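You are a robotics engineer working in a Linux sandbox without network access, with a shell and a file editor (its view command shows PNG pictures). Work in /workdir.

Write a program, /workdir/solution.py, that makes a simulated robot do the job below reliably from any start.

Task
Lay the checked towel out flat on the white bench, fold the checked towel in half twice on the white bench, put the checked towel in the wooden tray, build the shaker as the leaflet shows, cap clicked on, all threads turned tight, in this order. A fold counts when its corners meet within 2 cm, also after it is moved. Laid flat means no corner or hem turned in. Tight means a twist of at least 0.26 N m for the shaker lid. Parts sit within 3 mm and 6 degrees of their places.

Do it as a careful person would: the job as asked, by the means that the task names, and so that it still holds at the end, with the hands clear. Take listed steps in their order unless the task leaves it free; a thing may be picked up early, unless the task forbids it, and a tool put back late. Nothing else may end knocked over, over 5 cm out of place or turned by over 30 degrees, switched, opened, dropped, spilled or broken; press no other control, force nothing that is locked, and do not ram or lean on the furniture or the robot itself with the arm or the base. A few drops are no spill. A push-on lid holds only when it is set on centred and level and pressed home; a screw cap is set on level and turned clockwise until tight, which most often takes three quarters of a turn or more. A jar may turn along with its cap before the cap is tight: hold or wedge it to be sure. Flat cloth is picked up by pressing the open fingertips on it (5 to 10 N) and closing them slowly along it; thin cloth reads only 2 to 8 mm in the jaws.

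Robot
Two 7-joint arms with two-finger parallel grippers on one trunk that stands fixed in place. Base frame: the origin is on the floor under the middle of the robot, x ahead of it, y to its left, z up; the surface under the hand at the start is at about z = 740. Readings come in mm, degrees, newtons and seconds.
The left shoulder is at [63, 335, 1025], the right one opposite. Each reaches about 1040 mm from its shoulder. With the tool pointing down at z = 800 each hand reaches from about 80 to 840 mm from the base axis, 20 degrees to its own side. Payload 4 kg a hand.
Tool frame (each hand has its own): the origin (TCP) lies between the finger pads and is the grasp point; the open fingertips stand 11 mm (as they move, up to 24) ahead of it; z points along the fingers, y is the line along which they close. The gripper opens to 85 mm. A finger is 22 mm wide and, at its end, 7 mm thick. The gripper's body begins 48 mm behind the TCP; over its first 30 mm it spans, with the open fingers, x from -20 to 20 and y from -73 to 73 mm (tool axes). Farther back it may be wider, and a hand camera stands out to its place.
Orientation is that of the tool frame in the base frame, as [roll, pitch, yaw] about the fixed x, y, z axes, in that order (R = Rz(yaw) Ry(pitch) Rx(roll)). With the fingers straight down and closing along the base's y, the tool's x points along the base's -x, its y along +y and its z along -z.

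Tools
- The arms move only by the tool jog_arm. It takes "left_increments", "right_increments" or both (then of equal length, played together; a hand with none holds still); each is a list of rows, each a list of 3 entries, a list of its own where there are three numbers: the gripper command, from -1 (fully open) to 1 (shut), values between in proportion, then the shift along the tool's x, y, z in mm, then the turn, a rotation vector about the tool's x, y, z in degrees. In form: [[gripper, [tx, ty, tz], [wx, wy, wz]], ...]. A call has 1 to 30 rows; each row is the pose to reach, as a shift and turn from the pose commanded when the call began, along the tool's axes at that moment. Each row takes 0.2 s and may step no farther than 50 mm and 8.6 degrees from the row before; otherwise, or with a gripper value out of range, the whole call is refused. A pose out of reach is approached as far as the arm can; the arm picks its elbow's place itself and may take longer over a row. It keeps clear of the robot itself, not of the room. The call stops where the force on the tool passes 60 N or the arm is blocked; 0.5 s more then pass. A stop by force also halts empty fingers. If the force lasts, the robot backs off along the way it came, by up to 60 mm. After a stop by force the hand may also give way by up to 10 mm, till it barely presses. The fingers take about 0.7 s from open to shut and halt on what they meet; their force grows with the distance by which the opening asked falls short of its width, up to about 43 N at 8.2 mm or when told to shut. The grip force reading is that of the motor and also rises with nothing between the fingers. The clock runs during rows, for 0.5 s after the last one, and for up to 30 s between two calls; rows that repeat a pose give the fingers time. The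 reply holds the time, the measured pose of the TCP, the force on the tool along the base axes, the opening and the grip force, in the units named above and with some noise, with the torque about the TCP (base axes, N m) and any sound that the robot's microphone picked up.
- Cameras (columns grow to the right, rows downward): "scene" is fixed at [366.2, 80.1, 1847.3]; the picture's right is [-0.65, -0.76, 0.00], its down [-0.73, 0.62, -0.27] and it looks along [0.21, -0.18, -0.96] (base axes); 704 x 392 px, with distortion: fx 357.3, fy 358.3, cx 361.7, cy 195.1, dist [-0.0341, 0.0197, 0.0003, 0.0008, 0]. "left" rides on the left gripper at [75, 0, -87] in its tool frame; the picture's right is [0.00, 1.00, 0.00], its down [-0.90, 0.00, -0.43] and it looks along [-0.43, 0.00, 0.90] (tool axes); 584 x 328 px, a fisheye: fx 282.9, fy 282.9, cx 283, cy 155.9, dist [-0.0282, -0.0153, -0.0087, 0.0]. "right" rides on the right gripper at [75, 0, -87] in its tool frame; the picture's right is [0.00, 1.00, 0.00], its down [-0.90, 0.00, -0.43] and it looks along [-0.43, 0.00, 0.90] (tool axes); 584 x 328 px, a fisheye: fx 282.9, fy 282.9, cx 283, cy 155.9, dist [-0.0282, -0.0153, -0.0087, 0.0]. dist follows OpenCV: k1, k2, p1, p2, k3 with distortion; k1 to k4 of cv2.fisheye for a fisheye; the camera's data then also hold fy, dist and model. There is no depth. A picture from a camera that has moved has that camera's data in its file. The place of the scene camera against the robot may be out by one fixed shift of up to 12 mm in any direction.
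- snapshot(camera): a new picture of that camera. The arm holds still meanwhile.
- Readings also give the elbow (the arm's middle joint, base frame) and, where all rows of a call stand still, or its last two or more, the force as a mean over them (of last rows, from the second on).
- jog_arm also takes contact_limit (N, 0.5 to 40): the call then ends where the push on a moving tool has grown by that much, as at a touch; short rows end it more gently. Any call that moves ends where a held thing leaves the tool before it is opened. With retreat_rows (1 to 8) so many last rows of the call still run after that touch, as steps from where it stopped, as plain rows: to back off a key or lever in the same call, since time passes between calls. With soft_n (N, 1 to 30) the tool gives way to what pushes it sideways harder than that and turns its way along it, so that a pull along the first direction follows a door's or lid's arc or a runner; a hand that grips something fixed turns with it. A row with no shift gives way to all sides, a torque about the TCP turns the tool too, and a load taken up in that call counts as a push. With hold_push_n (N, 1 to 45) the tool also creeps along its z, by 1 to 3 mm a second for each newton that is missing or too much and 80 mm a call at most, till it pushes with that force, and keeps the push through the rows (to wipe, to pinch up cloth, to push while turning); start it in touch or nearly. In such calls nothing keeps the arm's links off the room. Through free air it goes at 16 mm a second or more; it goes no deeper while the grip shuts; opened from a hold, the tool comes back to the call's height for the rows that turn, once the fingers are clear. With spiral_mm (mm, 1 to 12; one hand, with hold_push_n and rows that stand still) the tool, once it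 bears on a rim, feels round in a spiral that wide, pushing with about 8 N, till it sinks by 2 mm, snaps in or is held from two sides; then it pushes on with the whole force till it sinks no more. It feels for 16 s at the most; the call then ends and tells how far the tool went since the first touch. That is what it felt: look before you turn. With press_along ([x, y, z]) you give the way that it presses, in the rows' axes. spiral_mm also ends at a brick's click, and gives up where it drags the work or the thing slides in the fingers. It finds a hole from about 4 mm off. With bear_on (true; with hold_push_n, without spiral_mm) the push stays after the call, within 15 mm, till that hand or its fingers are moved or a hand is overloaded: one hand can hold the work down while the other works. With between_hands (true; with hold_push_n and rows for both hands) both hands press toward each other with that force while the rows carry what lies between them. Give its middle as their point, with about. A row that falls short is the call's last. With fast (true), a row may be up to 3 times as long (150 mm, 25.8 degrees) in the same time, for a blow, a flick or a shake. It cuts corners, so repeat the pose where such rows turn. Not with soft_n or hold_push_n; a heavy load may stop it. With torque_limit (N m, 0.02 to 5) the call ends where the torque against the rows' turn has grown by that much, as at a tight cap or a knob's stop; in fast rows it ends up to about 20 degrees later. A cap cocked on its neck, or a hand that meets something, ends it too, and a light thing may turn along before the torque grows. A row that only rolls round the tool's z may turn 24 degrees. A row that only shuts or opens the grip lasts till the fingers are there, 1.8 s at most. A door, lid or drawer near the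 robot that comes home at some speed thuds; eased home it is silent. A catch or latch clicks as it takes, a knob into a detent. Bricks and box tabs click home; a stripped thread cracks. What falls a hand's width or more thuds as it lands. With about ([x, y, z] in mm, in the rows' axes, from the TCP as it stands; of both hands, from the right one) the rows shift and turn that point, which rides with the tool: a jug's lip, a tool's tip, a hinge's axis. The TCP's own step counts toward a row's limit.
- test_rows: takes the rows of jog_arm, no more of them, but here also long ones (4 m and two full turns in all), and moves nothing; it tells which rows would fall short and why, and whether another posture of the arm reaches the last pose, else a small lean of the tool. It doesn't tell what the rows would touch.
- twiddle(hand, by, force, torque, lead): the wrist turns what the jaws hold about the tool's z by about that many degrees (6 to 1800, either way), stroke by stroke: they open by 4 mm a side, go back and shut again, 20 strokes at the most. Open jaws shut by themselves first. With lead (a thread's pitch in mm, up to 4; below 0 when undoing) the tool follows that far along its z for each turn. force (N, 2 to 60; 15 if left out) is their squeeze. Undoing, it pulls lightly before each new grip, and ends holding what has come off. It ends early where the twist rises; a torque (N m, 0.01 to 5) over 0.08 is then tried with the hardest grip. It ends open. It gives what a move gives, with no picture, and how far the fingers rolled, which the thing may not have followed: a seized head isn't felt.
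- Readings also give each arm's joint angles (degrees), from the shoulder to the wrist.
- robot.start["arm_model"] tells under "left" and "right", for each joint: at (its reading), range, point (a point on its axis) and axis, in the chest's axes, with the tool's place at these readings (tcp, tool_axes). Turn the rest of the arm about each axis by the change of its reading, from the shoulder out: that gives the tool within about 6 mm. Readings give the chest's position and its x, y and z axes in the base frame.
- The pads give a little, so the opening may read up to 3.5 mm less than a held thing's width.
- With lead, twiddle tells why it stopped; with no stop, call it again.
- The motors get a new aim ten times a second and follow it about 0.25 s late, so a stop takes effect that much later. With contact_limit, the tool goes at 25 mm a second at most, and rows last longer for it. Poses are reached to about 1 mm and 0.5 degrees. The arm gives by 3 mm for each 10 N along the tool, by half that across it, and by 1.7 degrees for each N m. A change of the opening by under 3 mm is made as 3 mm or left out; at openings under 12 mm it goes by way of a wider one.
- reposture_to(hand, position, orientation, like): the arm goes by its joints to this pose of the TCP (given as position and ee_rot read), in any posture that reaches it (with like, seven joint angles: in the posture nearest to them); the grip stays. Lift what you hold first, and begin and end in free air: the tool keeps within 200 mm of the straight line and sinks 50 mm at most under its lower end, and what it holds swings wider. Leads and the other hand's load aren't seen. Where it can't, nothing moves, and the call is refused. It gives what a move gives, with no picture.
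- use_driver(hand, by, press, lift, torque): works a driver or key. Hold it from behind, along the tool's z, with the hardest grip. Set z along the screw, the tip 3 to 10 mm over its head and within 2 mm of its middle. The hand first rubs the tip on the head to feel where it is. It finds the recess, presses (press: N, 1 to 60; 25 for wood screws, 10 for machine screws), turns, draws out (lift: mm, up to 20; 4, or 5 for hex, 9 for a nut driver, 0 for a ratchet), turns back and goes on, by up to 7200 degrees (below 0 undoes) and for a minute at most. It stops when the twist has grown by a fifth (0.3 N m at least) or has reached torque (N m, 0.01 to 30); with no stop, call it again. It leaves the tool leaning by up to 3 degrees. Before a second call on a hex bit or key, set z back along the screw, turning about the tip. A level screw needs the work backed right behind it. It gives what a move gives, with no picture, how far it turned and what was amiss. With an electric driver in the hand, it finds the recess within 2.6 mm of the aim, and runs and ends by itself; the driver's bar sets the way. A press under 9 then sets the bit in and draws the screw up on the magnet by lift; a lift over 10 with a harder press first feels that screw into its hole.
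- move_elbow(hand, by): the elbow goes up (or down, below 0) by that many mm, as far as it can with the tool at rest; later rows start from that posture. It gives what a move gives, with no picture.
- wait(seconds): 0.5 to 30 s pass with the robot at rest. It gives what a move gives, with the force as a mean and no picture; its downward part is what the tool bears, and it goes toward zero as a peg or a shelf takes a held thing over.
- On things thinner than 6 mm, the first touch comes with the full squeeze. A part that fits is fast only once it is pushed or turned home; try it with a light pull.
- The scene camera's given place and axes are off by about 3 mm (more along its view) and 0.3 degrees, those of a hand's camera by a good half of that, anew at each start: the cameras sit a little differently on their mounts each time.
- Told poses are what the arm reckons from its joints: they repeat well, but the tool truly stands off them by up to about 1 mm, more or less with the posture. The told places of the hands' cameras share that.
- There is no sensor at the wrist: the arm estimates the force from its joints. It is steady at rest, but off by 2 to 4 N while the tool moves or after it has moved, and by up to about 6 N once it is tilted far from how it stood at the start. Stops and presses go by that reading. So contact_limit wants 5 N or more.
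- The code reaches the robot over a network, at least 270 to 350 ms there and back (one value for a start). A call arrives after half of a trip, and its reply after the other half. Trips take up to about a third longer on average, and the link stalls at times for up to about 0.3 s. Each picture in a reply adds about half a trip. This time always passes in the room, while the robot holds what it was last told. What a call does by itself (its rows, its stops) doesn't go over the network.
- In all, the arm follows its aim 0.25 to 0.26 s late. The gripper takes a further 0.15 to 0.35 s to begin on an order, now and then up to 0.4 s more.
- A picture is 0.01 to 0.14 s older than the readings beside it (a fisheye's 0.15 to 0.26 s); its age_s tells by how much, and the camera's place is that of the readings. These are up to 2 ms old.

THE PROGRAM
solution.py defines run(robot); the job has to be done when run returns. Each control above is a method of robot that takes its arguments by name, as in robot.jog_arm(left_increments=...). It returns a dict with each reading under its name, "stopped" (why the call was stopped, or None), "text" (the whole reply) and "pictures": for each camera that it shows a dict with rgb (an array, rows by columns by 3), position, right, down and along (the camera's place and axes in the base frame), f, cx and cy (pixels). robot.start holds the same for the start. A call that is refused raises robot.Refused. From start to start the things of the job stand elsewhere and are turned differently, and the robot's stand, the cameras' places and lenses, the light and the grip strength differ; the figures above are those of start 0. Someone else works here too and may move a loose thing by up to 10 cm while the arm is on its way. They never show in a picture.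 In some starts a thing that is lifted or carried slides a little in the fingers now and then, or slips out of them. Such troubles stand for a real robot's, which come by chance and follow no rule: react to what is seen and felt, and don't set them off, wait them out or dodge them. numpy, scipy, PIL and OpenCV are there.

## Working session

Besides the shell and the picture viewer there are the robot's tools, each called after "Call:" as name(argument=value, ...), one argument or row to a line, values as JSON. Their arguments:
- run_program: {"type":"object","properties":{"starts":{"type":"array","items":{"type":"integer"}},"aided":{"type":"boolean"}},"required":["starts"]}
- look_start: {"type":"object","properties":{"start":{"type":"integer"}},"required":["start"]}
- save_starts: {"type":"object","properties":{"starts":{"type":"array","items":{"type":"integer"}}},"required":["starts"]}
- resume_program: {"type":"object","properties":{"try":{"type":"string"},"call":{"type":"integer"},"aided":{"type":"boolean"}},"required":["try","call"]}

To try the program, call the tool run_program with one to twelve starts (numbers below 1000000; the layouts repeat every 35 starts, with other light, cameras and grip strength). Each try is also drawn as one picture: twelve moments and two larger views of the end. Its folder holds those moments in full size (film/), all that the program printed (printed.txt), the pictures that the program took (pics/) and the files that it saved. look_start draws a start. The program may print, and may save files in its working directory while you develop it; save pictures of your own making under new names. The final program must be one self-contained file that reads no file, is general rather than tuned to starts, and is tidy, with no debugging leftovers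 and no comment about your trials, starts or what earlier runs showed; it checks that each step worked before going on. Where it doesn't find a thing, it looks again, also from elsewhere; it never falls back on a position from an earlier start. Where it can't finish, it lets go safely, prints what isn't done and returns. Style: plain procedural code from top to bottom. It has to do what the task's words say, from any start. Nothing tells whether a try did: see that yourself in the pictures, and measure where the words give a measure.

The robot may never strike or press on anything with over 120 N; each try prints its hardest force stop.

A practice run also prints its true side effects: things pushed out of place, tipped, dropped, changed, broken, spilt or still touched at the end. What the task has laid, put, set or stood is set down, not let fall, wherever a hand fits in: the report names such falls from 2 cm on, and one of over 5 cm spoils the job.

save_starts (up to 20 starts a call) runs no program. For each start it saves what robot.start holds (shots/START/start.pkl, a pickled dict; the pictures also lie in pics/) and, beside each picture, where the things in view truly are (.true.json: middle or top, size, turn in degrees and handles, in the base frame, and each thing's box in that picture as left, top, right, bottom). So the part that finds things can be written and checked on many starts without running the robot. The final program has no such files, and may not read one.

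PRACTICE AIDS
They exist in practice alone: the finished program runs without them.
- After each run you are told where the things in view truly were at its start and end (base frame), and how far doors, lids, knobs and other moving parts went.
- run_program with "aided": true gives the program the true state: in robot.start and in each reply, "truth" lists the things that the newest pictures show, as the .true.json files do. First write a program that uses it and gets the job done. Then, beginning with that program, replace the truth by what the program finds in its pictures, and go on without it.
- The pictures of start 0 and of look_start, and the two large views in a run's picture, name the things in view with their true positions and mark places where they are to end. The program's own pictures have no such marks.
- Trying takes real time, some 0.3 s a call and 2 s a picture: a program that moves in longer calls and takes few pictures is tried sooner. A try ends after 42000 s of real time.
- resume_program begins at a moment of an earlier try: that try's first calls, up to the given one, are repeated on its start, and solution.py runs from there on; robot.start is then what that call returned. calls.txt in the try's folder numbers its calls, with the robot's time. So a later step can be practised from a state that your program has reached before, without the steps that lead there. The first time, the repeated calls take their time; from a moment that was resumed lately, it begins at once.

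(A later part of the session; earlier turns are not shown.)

Call:
run_program(
  starts=[0,2,9,17,23,27,1,14,20,21,28,32],
  aided=true,
)

```text
start 0: the program ran to its end; ended at 315 s after 142 calls; force stops 0; side effects: none; picture: runs/041_start0/film.png
truly, at the start (base frame, mm): checked towel middle [554.0, -120.0, 743.0], its own corners [[347.0, 43.0, 744.0], [586.0, -129.0, 743.0], [723.0, -298.0, 741.0], [488.0, -103.0, 742.0]], 57% lying open; white bench top [680.0, 210.0, 740.0], turned -90.0 degrees; linen tray top [576.0, 215.0, 746.0], turned -75.0 degrees; shaker bottle middle [656.0, -438.0, 823.0], turned -16.0 degrees; wire mixing ball middle [441.0, -326.0, 768.0], turned -88.0 degrees; strainer middle [531.0, -323.0, 767.0], turned -88.0 degrees; carry ring middle [533.0, -407.0, 752.0], turned -88.0 degrees; shaker lid middle [409.0, -460.0, 764.0], turned -154.0 degrees; spout cap middle [663.0, -356.0, 758.0], turned 114.0 degrees; grey draining board middle [533.0, -365.0, 746.0], turned -88.0 degrees; wooden tray middle [576.0, 215.0, 752.0], turned -75.0 degrees
truly, at the end (base frame, mm): checked towel middle [569.0, 226.0, 750.0], its own corners [[476.0, 136.0, 752.0], [475.0, 136.0, 747.0], [478.0, 136.0, 749.0], [482.0, 131.0, 749.0]], 27% lying open; white bench top [680.0, 210.0, 740.0], turned -90.0 degrees; linen tray top [569.0, 240.0, 746.0], turned -75.0 degrees; shaker bottle middle [656.0, -438.0, 823.0], turned -16.0 degrees; wire mixing ball middle [441.0, -326.0, 768.0], turned -88.0 degrees; strainer middle [531.0, -323.0, 767.0], turned -88.0 degrees; carry ring middle [533.0, -407.0, 752.0], turned -88.0 degrees; shaker lid middle [409.0, -460.0, 764.0], turned -154.0 degrees;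 spout cap middle [663.0, -356.0, 758.0], turned 114.0 degrees; wooden tray middle [569.0, 240.0, 752.0], turned -75.0 degrees; grey draining board middle [533.0, -365.0, 746.0], turned -88.0 degrees; pink t-shirt middle [521.0, 483.0, 773.0], its own corners (two of the hem, then the upper outer ends) [[516.0, 485.0, 768.0], [520.0, 457.0, 741.0], [539.0, 532.0, 741.0], [565.0, 384.0, 741.0]], the middle of its top edge [593.0, 473.0, 742.0], 18% lying open; shaker leaflet middle [896.0, -166.0, 873.0], turned -96.0 degrees

start 2: the program ran to its end; ended at 312 s after 132 calls; force stops 0; side effects: none; picture: runs/041_start2/film.png
truly, at the start (base frame, mm): checked towel middle [604.0, -220.0, 743.0], its own corners [[397.0, -57.0, 744.0], [636.0, -229.0, 743.0], [773.0, -398.0, 741.0], [538.0, -203.0, 742.0]], 57% lying open; white bench top [730.0, 110.0, 740.0], turned -90.0 degrees; linen tray top [698.0, 138.0, 746.0], turned -99.0 degrees; shaker bottle middle [668.0, -516.0, 823.0], turned -124.0 degrees; wire mixing ball middle [470.0, -418.0, 768.0], turned -90.0 degrees; strainer middle [560.0, -418.0, 767.0], turned -90.0 degrees; carry ring middle [558.0, -502.0, 752.0], turned -90.0 degrees; shaker lid middle [427.0, -483.0, 767.0], turned -173.0 degrees; spout cap middle [472.0, -562.0, 750.0], turned -161.0 degrees; wooden tray middle [698.0, 138.0, 752.0], turned -99.0 degrees; grey draining board middle [560.0, -460.0, 746.0], turned -90.0 degrees
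truly, at the end (base frame, mm): checked towel middle [696.0, 126.0, 750.0], its own corners [[572.0, 79.0, 751.0], [575.0, 83.0, 747.0], [575.0, 80.0, 748.0], [573.0, 75.0, 750.0]], 27% lying open; white bench top [730.0, 110.0, 740.0], turned -90.0 degrees; linen tray top [698.0, 138.0, 746.0], turned -99.0 degrees; shaker bottle middle [668.0, -516.0, 823.0], turned -124.0 degrees; wire mixing ball middle [470.0, -418.0, 768.0], turned -90.0 degrees; strainer middle [560.0, -418.0, 767.0], turned -90.0 degrees; carry ring middle [558.0, -502.0, 752.0], turned -90.0 degrees; shaker lid middle [427.0, -483.0, 767.0], turned -173.0 degrees; spout cap middle [472.0, -562.0, 750.0], turned -161.0 degrees; wooden tray middle [698.0, 138.0, 752.0], turned -99.0 degrees; grey draining board middle [560.0, -460.0, 746.0], turned -90.0 degrees; shaker leaflet middle [943.0, -322.0, 873.0], turned -91.0 degrees; pink t-shirt middle [571.0, 383.0, 773.0], its own corners (two of the hem, then the upper outer ends) [[566.0, 385.0, 768.0], [570.0, 357.0, 741.0], [589.0, 432.0, 741.0], [615.0, 284.0, 741.0]], the middle of its top edge [643.0, 373.0, 742.0], 18% lying open

start 9: the program ran to its end; ended at 307 s after 136 calls; force stops 0; side effects: none; picture: runs/041_start9/film.png
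truly, at the start (base frame, mm): checked towel middle [504.0, -220.0, 743.0], its own corners [[297.0, -57.0, 744.0], [536.0, -229.0, 743.0], [673.0, -398.0, 741.0], [438.0, -203.0, 742.0]], 57% lying open; white bench top [630.0, 110.0, 740.0], turned -90.0 degrees; linen tray top [483.0, 143.0, 746.0], turned -94.0 degrees; shaker bottle middle [601.0, -507.0, 823.0], turned 33.0 degrees; wire mixing ball middle [379.0, -415.0, 768.0], turned -90.0 degrees; strainer middle [469.0, -415.0, 767.0], turned -90.0 degrees; carry ring middle [468.0, -499.0, 752.0], turned -90.0 degrees; shaker lid middle [371.0, -499.0, 767.0], turned -90.0 degrees; spout cap middle [554.0, -415.0, 758.0], turned -90.0 degrees; wooden tray middle [483.0, 143.0, 752.0], turned -94.0 degrees; grey draining board middle [469.0, -457.0, 746.0], turned -90.0 degrees; shaker leaflet middle [805.0, -263.0, 873.0], turned -89.0 degrees
truly, at the end (base frame, mm): checked towel middle [480.0, 128.0, 750.0], its own corners [[360.0, 76.0, 750.0], [362.0, 82.0, 747.0], [362.0, 77.0, 748.0], [365.0, 69.0, 749.0]], 27% lying open; white bench top [630.0, 110.0, 740.0], turned -90.0 degrees; linen tray top [483.0, 143.0, 746.0], turned -94.0 degrees; shaker bottle middle [601.0, -507.0, 823.0], turned 33.0 degrees; wire mixing ball middle [379.0, -415.0, 768.0], turned -90.0 degrees; strainer middle [469.0, -415.0, 767.0], turned -90.0 degrees; carry ring middle [468.0, -499.0, 752.0], turned -90.0 degrees; shaker lid middle [371.0, -499.0, 767.0], turned -90.0 degrees; spout cap middle [554.0, -415.0, 758.0], turned -90.0 degrees; wooden tray middle [483.0, 143.0, 752.0], turned -94.0 degrees; grey draining board middle [469.0, -457.0, 746.0], turned -90.0 degrees; shaker leaflet middle [826.0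, -262.0, 873.0], turned -88.0 degrees; pink t-shirt middle [471.0, 383.0, 773.0], its own corners (two of the hem, then the upper outer ends) [[466.0, 385.0, 768.0], [470.0, 357.0, 741.0], [489.0, 432.0, 741.0], [515.0, 284.0, 741.0]], the middle of its top edge [543.0, 373.0, 742.0], 18% lying open

start 17: the program ran to its end; ended at 295 s after 132 calls; force stops 0; side effects: none; picture: runs/041_start17/film.png
truly, at the start (base frame, mm): checked towel middle [454.0, -220.0, 743.0], its own corners [[247.0, -57.0, 744.0], [486.0, -229.0, 743.0], [623.0, -398.0, 741.0], [388.0, -203.0, 742.0]], 57% lying open; white bench top [580.0, 110.0, 740.0], turned -90.0 degrees; linen tray top [469.0, 131.0, 746.0], turned -78.0 degrees; shaker bottle middle [495.0, -505.0, 823.0], turned -90.0 degrees; wire mixing ball middle [315.0, -424.0, 768.0], turned -90.0 degrees; strainer middle [596.0, -502.0, 759.0], turned -90.0 degrees; carry ring middle [404.0, -509.0, 752.0], turned -90.0 degrees; shaker lid middle [307.0, -508.0, 767.0], turned -90.0 degrees; spout cap middle [628.0, -424.0, 750.0], turned -145.0 degrees; grey draining board middle [405.0, -467.0, 746.0], turned -90.0 degrees; wooden tray middle [469.0, 131.0, 752.0], turned -78.0 degrees
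truly, at the end (base frame, mm): checked towel middle [470.0, 122.0, 750.0], its own corners [[369.0, 37.0, 751.0], [375.0, 43.0, 747.0], [373.0, 38.0, 749.0], [372.0, 32.0, 750.0]], 27% lying open; white bench top [580.0, 110.0, 740.0], turned -90.0 degrees; linen tray top [469.0, 131.0, 746.0], turned -78.0 degrees; shaker bottle middle [495.0, -505.0, 823.0], turned -90.0 degrees; wire mixing ball middle [315.0, -424.0, 768.0], turned -90.0 degrees; strainer middle [596.0, -502.0, 759.0], turned -90.0 degrees; carry ring middle [404.0, -509.0, 752.0], turned -90.0 degrees; shaker lid middle [307.0, -508.0, 767.0], turned -90.0 degrees; spout cap middle [628.0, -424.0, 750.0], turned -145.0 degrees; wooden tray middle [469.0, 131.0, 752.0], turned -78.0 degrees; grey draining board middle [405.0, -467.0, 746.0], turned -90.0 degrees; shaker leaflet middle [785.0, -276.0, 873.0], turned -92.0 degrees; pink t-shirt middle [421.0, 383.0, 773.0], its own corners (two of the hem, then the upper outer ends) [[416.0, 385.0, 768.0], [420.0, 357.0, 741.0], [439.0, 432.0, 741.0], [465.0, 284.0, 741.0]], the middle of its top edge [493.0, 373.0, 742.0], 18% lying open

start 23: the program ran to its end; ended at 282 s after 118 calls; force stops 0; side effects: none; picture: runs/041_start23/film.png
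truly, at the start (base frame, mm): checked towel middle [554.0, -220.0, 743.0], its own corners [[347.0, -57.0, 744.0], [586.0, -229.0, 743.0], [723.0, -398.0, 741.0], [488.0, -203.0, 742.0]], 57% lying open; white bench top [680.0, 110.0, 740.0], turned -90.0 degrees; linen tray top [622.0, 133.0, 746.0], turned -85.0 degrees; shaker bottle middle [633.0, -518.0, 823.0], turned -33.0 degrees; wire mixing ball middle [420.0, -418.0, 768.0], turned -90.0 degrees; strainer middle [510.0, -418.0, 767.0], turned -90.0 degrees; carry ring middle [529.0, -534.0, 752.0], turned -139.0 degrees; shaker lid middle [416.0, -530.0, 767.0], turned -168.0 degrees; spout cap middle [348.0, -431.0, 750.0], turned -140.0 degrees; grey draining board middle [510.0, -460.0, 746.0], turned -90.0 degrees; wooden tray middle [622.0, 133.0, 752.0], turned -85.0 degrees
truly, at the end (base frame, mm): checked towel middle [621.0, 123.0, 750.0], its own corners [[514.0, 47.0, 753.0], [516.0, 49.0, 747.0], [515.0, 47.0, 749.0], [516.0, 42.0, 750.0]], 27% lying open; white bench top [680.0, 110.0, 740.0], turned -90.0 degrees; linen tray top [622.0, 133.0, 746.0], turned -85.0 degrees; shaker bottle middle [633.0, -518.0, 823.0], turned -33.0 degrees; wire mixing ball middle [420.0, -418.0, 768.0], turned -90.0 degrees; strainer middle [510.0, -418.0, 767.0], turned -90.0 degrees; carry ring middle [529.0, -534.0, 752.0], turned -139.0 degrees; shaker lid middle [416.0, -530.0, 767.0], turned -168.0 degrees; spout cap middle [348.0, -431.0, 750.0], turned -140.0 degrees; wooden tray middle [622.0, 133.0, 752.0], turned -85.0 degrees; grey draining board middle [510.0, -460.0, 746.0], turned -90.0 degrees; shaker leaflet middle [909.0, -329.0, 873.0], turned -91.0 degrees; pink t-shirt middle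 [521.0, 383.0, 773.0], its own corners (two of the hem, then the upper outer ends) [[516.0, 385.0, 768.0], [520.0, 357.0, 741.0], [539.0, 432.0, 741.0], [565.0, 284.0, 741.0]], the middle of its top edge [593.0, 373.0, 742.0], 18% lying open

start 27: the program ran to its end; ended at 342 s after 159 calls; force stops 0; side effects: none; picture: runs/041_start27/film.png
truly, at the start (base frame, mm): checked towel middle [604.0, -70.0, 743.0], its own corners [[397.0, 93.0, 744.0], [636.0, -79.0, 743.0], [773.0, -248.0, 741.0], [538.0, -53.0, 742.0]], 57% lying open; white bench top [730.0, 260.0, 740.0], turned -90.0 degrees; linen tray top [641.0, 288.0, 746.0], turned -82.0 degrees; shaker bottle middle [646.0, -349.0, 823.0], turned -88.0 degrees; wire mixing ball middle [464.0, -275.0, 768.0], turned -88.0 degrees; strainer middle [554.0, -272.0, 767.0], turned -88.0 degrees; carry ring middle [555.0, -356.0, 752.0], turned -88.0 degrees; shaker lid middle [404.0, -348.0, 764.0], turned 65.0 degrees; spout cap middle [828.0, -358.0, 750.0], turned -16.0 degrees; grey draining board middle [555.0, -314.0, 746.0], turned -88.0 degrees; wooden tray middle [641.0, 288.0, 752.0], turned -82.0 degrees
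truly, at the end (base frame, mm): checked towel middle [504.0, 1.0, 744.0], its own corners [[394.0, -57.0, 752.0], [389.0, -50.0, 741.0], [388.0, -56.0, 743.0], [392.0, -64.0, 744.0]], 27% lying open; white bench top [730.0, 260.0, 740.0], turned -90.0 degrees; linen tray top [641.0, 288.0, 746.0], turned -82.0 degrees; shaker bottle middle [646.0, -349.0, 823.0], turned -88.0 degrees; wire mixing ball middle [464.0, -275.0, 768.0], turned -88.0 degrees; strainer middle [554.0, -272.0, 767.0], turned -88.0 degrees; carry ring middle [555.0, -356.0, 752.0], turned -88.0 degrees; shaker lid middle [404.0, -348.0, 764.0], turned 65.0 degrees; spout cap middle [828.0, -358.0, 750.0], turned -16.0 degrees; wooden tray middle [641.0, 288.0, 752.0], turned -82.0 degrees; grey draining board middle [555.0, -314.0, 746.0], turned -88.0 degrees; shaker leaflet middle [946.0, -87.0, 873.0], turned -92.0 degrees
TROUBLE the fingers did not catch all the layers

start 1: the program ran to its end; ended at 307 s after 130 calls; force stops 0; side effects: none; picture: runs/041_start1/film.png
truly, at the start (base frame, mm): checked towel middle [604.0, -120.0, 743.0], its own corners [[397.0, 43.0, 744.0], [636.0, -129.0, 743.0], [773.0, -298.0, 741.0], [538.0, -103.0, 742.0]], 57% lying open; white bench top [730.0, 210.0, 740.0], turned -90.0 degrees; linen tray top [607.0, 223.0, 746.0], turned -98.0 degrees; shaker bottle middle [650.0, -398.0, 823.0], turned -90.0 degrees; wire mixing ball middle [470.0, -318.0, 768.0], turned -90.0 degrees; strainer middle [560.0, -318.0, 767.0], turned -90.0 degrees; carry ring middle [558.0, -402.0, 752.0], turned -90.0 degrees; shaker lid middle [446.0, -442.0, 765.0], turned -126.0 degrees; spout cap middle [748.0, -433.0, 750.0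], turned 161.0 degrees; grey draining board middle [560.0, -360.0, 746.0], turned -90.0 degrees
truly, at the end (base frame, mm): checked towel middle [610.0, 211.0, 751.0], its own corners [[486.0, 167.0, 750.0], [487.0, 181.0, 747.0], [487.0, 174.0, 748.0], [488.0, 163.0, 749.0]], 27% lying open; white bench top [730.0, 210.0, 740.0], turned -90.0 degrees; linen tray top [607.0, 223.0, 746.0], turned -98.0 degrees; shaker bottle middle [650.0, -398.0, 823.0], turned -90.0 degrees; wire mixing ball middle [470.0, -318.0, 768.0], turned -90.0 degrees; strainer middle [560.0, -318.0, 767.0], turned -90.0 degrees; carry ring middle [558.0, -402.0, 752.0], turned -90.0 degrees; shaker lid middle [446.0, -442.0, 765.0], turned -126.0 degrees; spout cap middle [748.0, -433.0, 750.0], turned 161.0 degrees; wooden tray middle [607.0, 223.0, 752.0], turned -98.0 degrees; grey draining board middle [560.0, -360.0, 746.0], turned -90.0 degrees; shaker leaflet middle [938.0, -220.0, 873.0], turned -84.0 degrees; pink t-shirt middle [571.0, 483.0, 773.0], its own corners (two of the hem, then the upper outer ends) [[566.0, 485.0, 768.0], [570.0, 457.0, 741.0], [589.0, 532.0, 741.0], [615.0, 384.0, 741.0]], the middle of its top edge [643.0, 473.0, 742.0], 18% lying open

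start 14: the program ran to its end; ended at 360 s after 162 calls; force stops 0; side effects: none; picture: runs/041_start14/film.png
truly, at the start (base frame, mm): checked towel middle [504.0, -120.0, 743.0], its own corners [[297.0, 43.0, 744.0], [536.0, -129.0, 743.0], [673.0, -298.0, 741.0], [438.0, -103.0, 742.0]], 57% lying open; white bench top [630.0, 210.0, 740.0], turned -90.0 degrees; linen tray top [490.0, 222.0, 746.0], turned -84.0 degrees; shaker bottle middle [681.0, -453.0, 815.0], turned 141.0 degrees; wire mixing ball middle [370.0, -318.0, 768.0], turned -90.0 degrees; strainer middle [460.0, -318.0, 767.0], turned -90.0 degrees; carry ring middle [693.0, -360.0, 744.0], turned 85.0 degrees; shaker lid middle [309.0, -379.0, 764.0], turned -1.0 degrees; spout cap middle [363.0, -466.0, 750.0], turned 48.0 degrees; wooden tray middle [490.0, 222.0, 752.0], turned -84.0 degrees; grey draining board middle [460.0, -360.0, 746.0], turned -90.0 degrees
truly, at the end (base frame, mm): checked towel middle [474.0, 195.0, 751.0], its own corners [[375.0, 114.0, 751.0], [371.0, 121.0, 747.0], [372.0, 120.0, 749.0], [371.0, 137.0, 750.0]], 26% lying open; white bench top [630.0, 210.0, 740.0], turned -90.0 degrees; linen tray top [490.0, 222.0, 746.0], turned -84.0 degrees; shaker bottle middle [681.0, -453.0, 815.0], turned 141.0 degrees; wire mixing ball middle [370.0, -318.0, 768.0], turned -90.0 degrees; strainer middle [460.0, -318.0, 767.0], turned -90.0 degrees; carry ring middle [693.0, -360.0, 744.0], turned 85.0 degrees; shaker lid middle [309.0, -379.0, 764.0], turned -1.0 degrees; spout cap middle [363.0, -466.0, 750.0], turned 48.0 degrees; wooden tray middle [490.0, 222.0, 752.0], turned -84.0 degrees; grey draining board middle [460.0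, -360.0, 746.0], turned -90.0 degrees; pink t-shirt middle [471.0, 483.0, 773.0], its own corners (two of the hem, then the upper outer ends) [[466.0, 485.0, 768.0], [470.0, 457.0, 741.0], [489.0, 532.0, 741.0], [515.0, 384.0, 741.0]], the middle of its top edge [543.0, 473.0, 742.0], 18% lying open; shaker leaflet middle [861.0, -235.0, 873.0], turned -88.0 degrees

start 20: the program ran to its end; ended at 292 s after 129 calls; force stops 0; side effects: none; picture: runs/041_start20/film.png
truly, at the start (base frame, mm): checked towel middle [454.0, -170.0, 743.0], its own corners [[247.0, -7.0, 744.0], [486.0, -179.0, 743.0], [623.0, -348.0, 741.0], [388.0, -153.0, 742.0]], 57% lying open; white bench top [580.0, 160.0, 740.0], turned -90.0 degrees; linen tray top [465.0, 153.0, 746.0], turned -93.0 degrees; shaker bottle middle [637.0, -453.0, 815.0], turned 126.0 degrees; wire mixing ball middle [359.0, -403.0, 767.0], turned -75.0 degrees; strainer middle [398.0, -375.0, 767.0], turned -94.0 degrees; carry ring middle [390.0, -458.0, 752.0], turned -94.0 degrees; shaker lid middle [245.0, -492.0, 763.0], turned 131.0 degrees; spout cap middle [268.0, -394.0, 758.0], turned 14.0 degrees; grey draining board middle [395.0, -416.0, 746.0], turned -94.0 degrees; wooden tray middle [465.0, 153.0, 752.0], turned -93.0 degrees; shaker leaflet middle [762.0, -171.0, 873.0], turned -93.0 degrees
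truly, at the end (base frame, mm): checked towel middle [461.0, 144.0, 750.0], its own corners [[344.0, 93.0, 754.0], [347.0, 85.0, 747.0], [346.0, 86.0, 749.0], [346.0, 85.0, 750.0]], 27% lying open; white bench top [580.0, 160.0, 740.0], turned -90.0 degrees; linen tray top [465.0, 153.0, 746.0], turned -93.0 degrees; shaker bottle middle [637.0, -453.0, 815.0], turned 126.0 degrees; wire mixing ball middle [359.0, -403.0, 767.0], turned -75.0 degrees; strainer middle [398.0, -375.0, 767.0], turned -94.0 degrees; carry ring middle [390.0, -458.0, 752.0], turned -94.0 degrees; shaker lid middle [245.0, -492.0, 763.0], turned 131.0 degrees; spout cap middle [268.0, -394.0, 758.0], turned 14.0 degrees; wooden tray middle [465.0, 153.0, 752.0], turned -93.0 degrees; grey draining board middle [395.0, -416.0, 746.0], turned -94.0 degrees; shaker leaflet middle [780.0, -170.0, 873.0], turned -90.0 degrees; pink t-shirt middle [421.0, 433.0, 773.0], its own corners (two of the hem, then the upper outer ends) [[416.0, 435.0, 768.0], [420.0, 407.0, 741.0], [439.0, 482.0, 741.0], [465.0, 334.0, 741.0]], the middle of its top edge [493.0, 423.0, 742.0], 18% lying open

start 21: the program ran to its end; ended at 339 s after 139 calls; force stops 0; side effects: none; picture: runs/041_start21/film.png
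truly, at the start (base frame, mm): checked towel middle [554.0, -170.0, 743.0], its own corners [[347.0, -7.0, 744.0], [586.0, -179.0, 743.0], [723.0, -348.0, 741.0], [488.0, -153.0, 742.0]], 57% lying open; white bench top [680.0, 160.0, 740.0], turned -90.0 degrees; linen tray top [576.0, 113.0, 746.0], turned -93.0 degrees; shaker bottle middle [696.0, -445.0, 815.0], turned -160.0 degrees; wire mixing ball middle [454.0, -475.0, 767.0], turned 165.0 degrees; strainer middle [489.0, -384.0, 767.0], turned -89.0 degrees; carry ring middle [381.0, -471.0, 752.0], turned -3.0 degrees; shaker lid middle [591.0, -458.0, 767.0], turned -96.0 degrees; spout cap middle [518.0, -518.0, 754.0], turned -173.0 degrees; grey draining board middle [490.0, -426.0, 746.0], turned -89.0 degrees; wooden tray middle [576.0, 113.0, 752.0], turned -93.0 degrees
truly, at the end (base frame, mm): checked towel middle [577.0, 150.0, 750.0], its own corners [[461.0, 85.0, 753.0], [471.0, 86.0, 747.0], [466.0, 85.0, 748.0], [464.0, 77.0, 750.0]], 27% lying open; white bench top [680.0, 160.0, 740.0], turned -90.0 degrees; linen tray top [578.0, 152.0, 746.0], turned -93.0 degrees; shaker bottle middle [696.0, -445.0, 815.0], turned -160.0 degrees; wire mixing ball middle [454.0, -475.0, 767.0], turned 165.0 degrees; strainer middle [489.0, -384.0, 767.0], turned -89.0 degrees; carry ring middle [381.0, -471.0, 752.0], turned -3.0 degrees; shaker lid middle [591.0, -458.0, 767.0], turned -96.0 degrees; spout cap middle [518.0, -518.0, 754.0], turned -173.0 degrees; wooden tray middle [578.0, 152.0, 752.0], turned -93.0 degrees; grey draining board middle [490.0, -426.0, 746.0], turned -89.0 degrees; shaker leaflet middle [882.0, -268.0, 873.0], turned -98.0 degrees; pink t-shirt middle [521.0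, 433.0, 773.0], its own corners (two of the hem, then the upper outer ends) [[516.0, 435.0, 768.0], [520.0, 407.0, 741.0], [539.0, 482.0, 741.0], [565.0, 334.0, 741.0]], the middle of its top edge [593.0, 423.0, 742.0], 18% lying open

start 28: the program ran to its end; ended at 299 s after 124 calls; force stops 0; side effects: none; picture: runs/041_start28/film.png
truly, at the start (base frame, mm): checked towel middle [554.0, -170.0, 743.0], its own corners [[347.0, -7.0, 744.0], [586.0, -179.0, 743.0], [723.0, -348.0, 741.0], [488.0, -153.0, 742.0]], 57% lying open; white bench top [680.0, 160.0, 740.0], turned -90.0 degrees; linen tray top [634.0, 162.0, 746.0], turned -85.0 degrees; shaker bottle middle [642.0, -491.0, 823.0], turned -156.0 degrees; wire mixing ball middle [436.0, -371.0, 768.0], turned -93.0 degrees; strainer middle [525.0, -376.0, 767.0], turned -93.0 degrees; carry ring middle [534.0, -471.0, 752.0], turned -151.0 degrees; shaker lid middle [423.0, -454.0, 767.0], turned -93.0 degrees; spout cap middle [635.0, -402.0, 758.0], turned -159.0 degrees; grey draining board middle [523.0, -418.0, 746.0], turned -93.0 degrees
truly, at the end (base frame, mm): checked towel middle [626.0, 162.0, 751.0], its own corners [[517.0, 77.0, 752.0], [517.0, 103.0, 747.0], [519.0, 108.0, 749.0], [525.0, 72.0, 747.0]], 27% lying open; white bench top [680.0, 160.0, 740.0], turned -90.0 degrees; linen tray top [634.0, 162.0, 746.0], turned -85.0 degrees; shaker bottle middle [642.0, -491.0, 823.0], turned -156.0 degrees; wire mixing ball middle [436.0, -371.0, 768.0], turned -93.0 degrees; strainer middle [525.0, -376.0, 767.0], turned -93.0 degrees; carry ring middle [534.0, -471.0, 752.0], turned -151.0 degrees; shaker lid middle [423.0, -454.0, 767.0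], turned -93.0 degrees; spout cap middle [635.0, -402.0, 758.0], turned -159.0 degrees; wooden tray middle [634.0, 162.0, 752.0], turned -85.0 degrees; grey draining board middle [523.0, -418.0, 746.0], turned -93.0 degrees; shaker leaflet middle [886.0, -196.0, 873.0], turned -93.0 degrees; pink t-shirt middle [521.0, 433.0, 773.0], its own corners (two of the hem, then the upper outer ends) [[516.0, 435.0, 768.0], [520.0, 407.0, 741.0], [539.0, 482.0, 741.0], [565.0, 334.0, 741.0]], the middle of its top edge [593.0, 423.0, 742.0], 18% lying open

start 32: the program ran to its end; ended at 322 s after 131 calls; force stops 0; side effects: none; picture: runs/041_start32/film.png
truly, at the start (base frame, mm): checked towel middle [604.0, -70.0, 743.0], its own corners [[397.0, 93.0, 744.0], [636.0, -79.0, 743.0], [773.0, -248.0, 741.0], [538.0, -53.0, 742.0]], 57% lying open; white bench top [730.0, 260.0, 740.0], turned -90.0 degrees; linen tray top [579.0, 275.0, 746.0], turned -90.0 degrees; shaker bottle middle [646.0, -355.0, 823.0], turned -89.0 degrees; wire mixing ball middle [764.0, -311.0, 759.0], turned -144.0 degrees; strainer middle [554.0, -277.0, 767.0], turned -89.0 degrees; carry ring middle [525.0, -375.0, 752.0], turned -179.0 degrees; shaker lid middle [419.0, -389.0, 764.0], turned 117.0 degrees; spout cap middle [494.0, -285.0, 758.0], turned -5.0 degrees; grey draining board middle [555.0, -319.0, 746.0], turned -89.0 degrees; wooden tray middle [579.0, 275.0, 752.0], turned -90.0 degrees
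truly, at the end (base frame, mm): checked towel middle [577.0, 268.0, 749.0], its own corners [[464.0, 205.0, 753.0], [465.0, 203.0, 749.0], [467.0, 202.0, 751.0], [468.0, 194.0, 752.0]], 27% lying open; white bench top [730.0, 260.0, 740.0], turned -90.0 degrees; linen tray top [579.0, 275.0, 746.0], turned -90.0 degrees; shaker bottle middle [646.0, -355.0, 823.0], turned -89.0 degrees; wire mixing ball middle [764.0, -311.0, 759.0], turned -144.0 degrees; strainer middle [554.0, -277.0, 767.0], turned -89.0 degrees; carry ring middle [525.0, -375.0, 752.0], turned -179.0 degrees; shaker lid middle [419.0, -389.0, 764.0], turned 117.0 degrees; spout cap middle [494.0, -285.0, 758.0], turned -5.0 degrees; wooden tray middle [579.0, 275.0, 752.0], turned -90.0 degrees; grey draining board middle [555.0, -319.0, 746.0], turned -89.0 degrees; pink t-shirt middle [571.0, 533.0, 773.0], its own corners (two of the hem, then the upper outer ends) [[566.0, 534.0, 768.0], [570.0, 507.0, 741.0], [589.0, 582.0, 741.0], [615.0, 434.0, 741.0]], the middle of its top edge [643.0, 523.0, 742.0], 18% lying open; shaker leaflet middle [942.0, -125.0, 873.0], turned -90.0 degrees
```

```bash
cd /workdir; ls; wc -l src/*; ls runs | tail -15; ls /tmp/*.py
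```

```text
base.py
build.py
c2.py
c3.py
c4.py
cloth.py
ds.py
ed.py
elb.py
eyes.py
eyes2.py
final_035.py
ld.py
lg.sh
lg2.sh
lib0.py
mkwhich.py
mock.py
mock2.py
mont.py
old_solution_029.py
ov.py
ov2.py
pics
pv.py
runs
see.py
sh.py
shl.sh
shots
sm.py
sm2.py
sm3.py
solution.py
src
start0
t1.py
t10.py
t11.py
t12.py
t13.py
t14.py
t15.py
t16.py
t17.py
t18.py
t19.py
t2.py
t20.py
t21.py
t3.py
t4.py
t5.py
t6.py
t7.py
t8.py
t9.py
tc.py
vt.py
vt1.py
vt2.py
vt3.py
vt4.py
vt5.py
vt6.py
which.py
  240 src/a_motion.py
  366 src/b_eyes.py
  561 src/c_towel.py
  520 src/d_shaker.py
    3 src/variants.py
  141 src/z_dev.py
 1831 total
040_start1042
040_start1043
040_start1047
041_start0
041_start1
041_start14
041_start17
041_start2
041_start20
041_start21
041_start23
041_start27
041_start28
041_start32
041_start9
/tmp/a1.py
/tmp/a2.py
/tmp/a3.py
/tmp/a4.py
/tmp/a5.py
/tmp/a6.py
/tmp/b1.py
/tmp/b2.py
/tmp/b3.py
/tmp/b4.py
/tmp/b5.py
/tmp/b6.py
/tmp/b7.py
/tmp/c1.py
/tmp/c2.py
/tmp/c3.py
/tmp/c4.py
/tmp/chk.py
/tmp/d1.py
/tmp/d2.py
/tmp/d3.py
/tmp/d4.py
/tmp/d5.py
/tmp/e1.py
/tmp/e2.py
/tmp/e40.py
/tmp/e41.py
/tmp/e42.py
/tmp/ed36.py
/tmp/ed36b.py
/tmp/ed39.py
/tmp/f1.py
/tmp/f2.py
/tmp/f3.py
/tmp/f4.py
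/tmp/f5.py
/tmp/f6.py
/tmp/f7.py
/tmp/f8.py
/tmp/fin.py
/tmp/g1.py
/tmp/h1.py
/tmp/k.py
/tmp/k1.py
/tmp/k2.py
/tmp/k3.py
/tmp/lat.py
/tmp/ms.py
/tmp/names.py
/tmp/o.py
/tmp/probe.py
/tmp/q1.py
/tmp/q2.py
/tmp/q3.py
/tmp/r.py
/tmp/s1.py
/tmp/s2.py
/tmp/s3.py
/tmp/s4.py
/tmp/s5.py
/tmp/tv.py
/tmp/tv2.py
/tmp/tv3.py
/tmp/v.py
/tmp/v1.py
/tmp/var36.py
```

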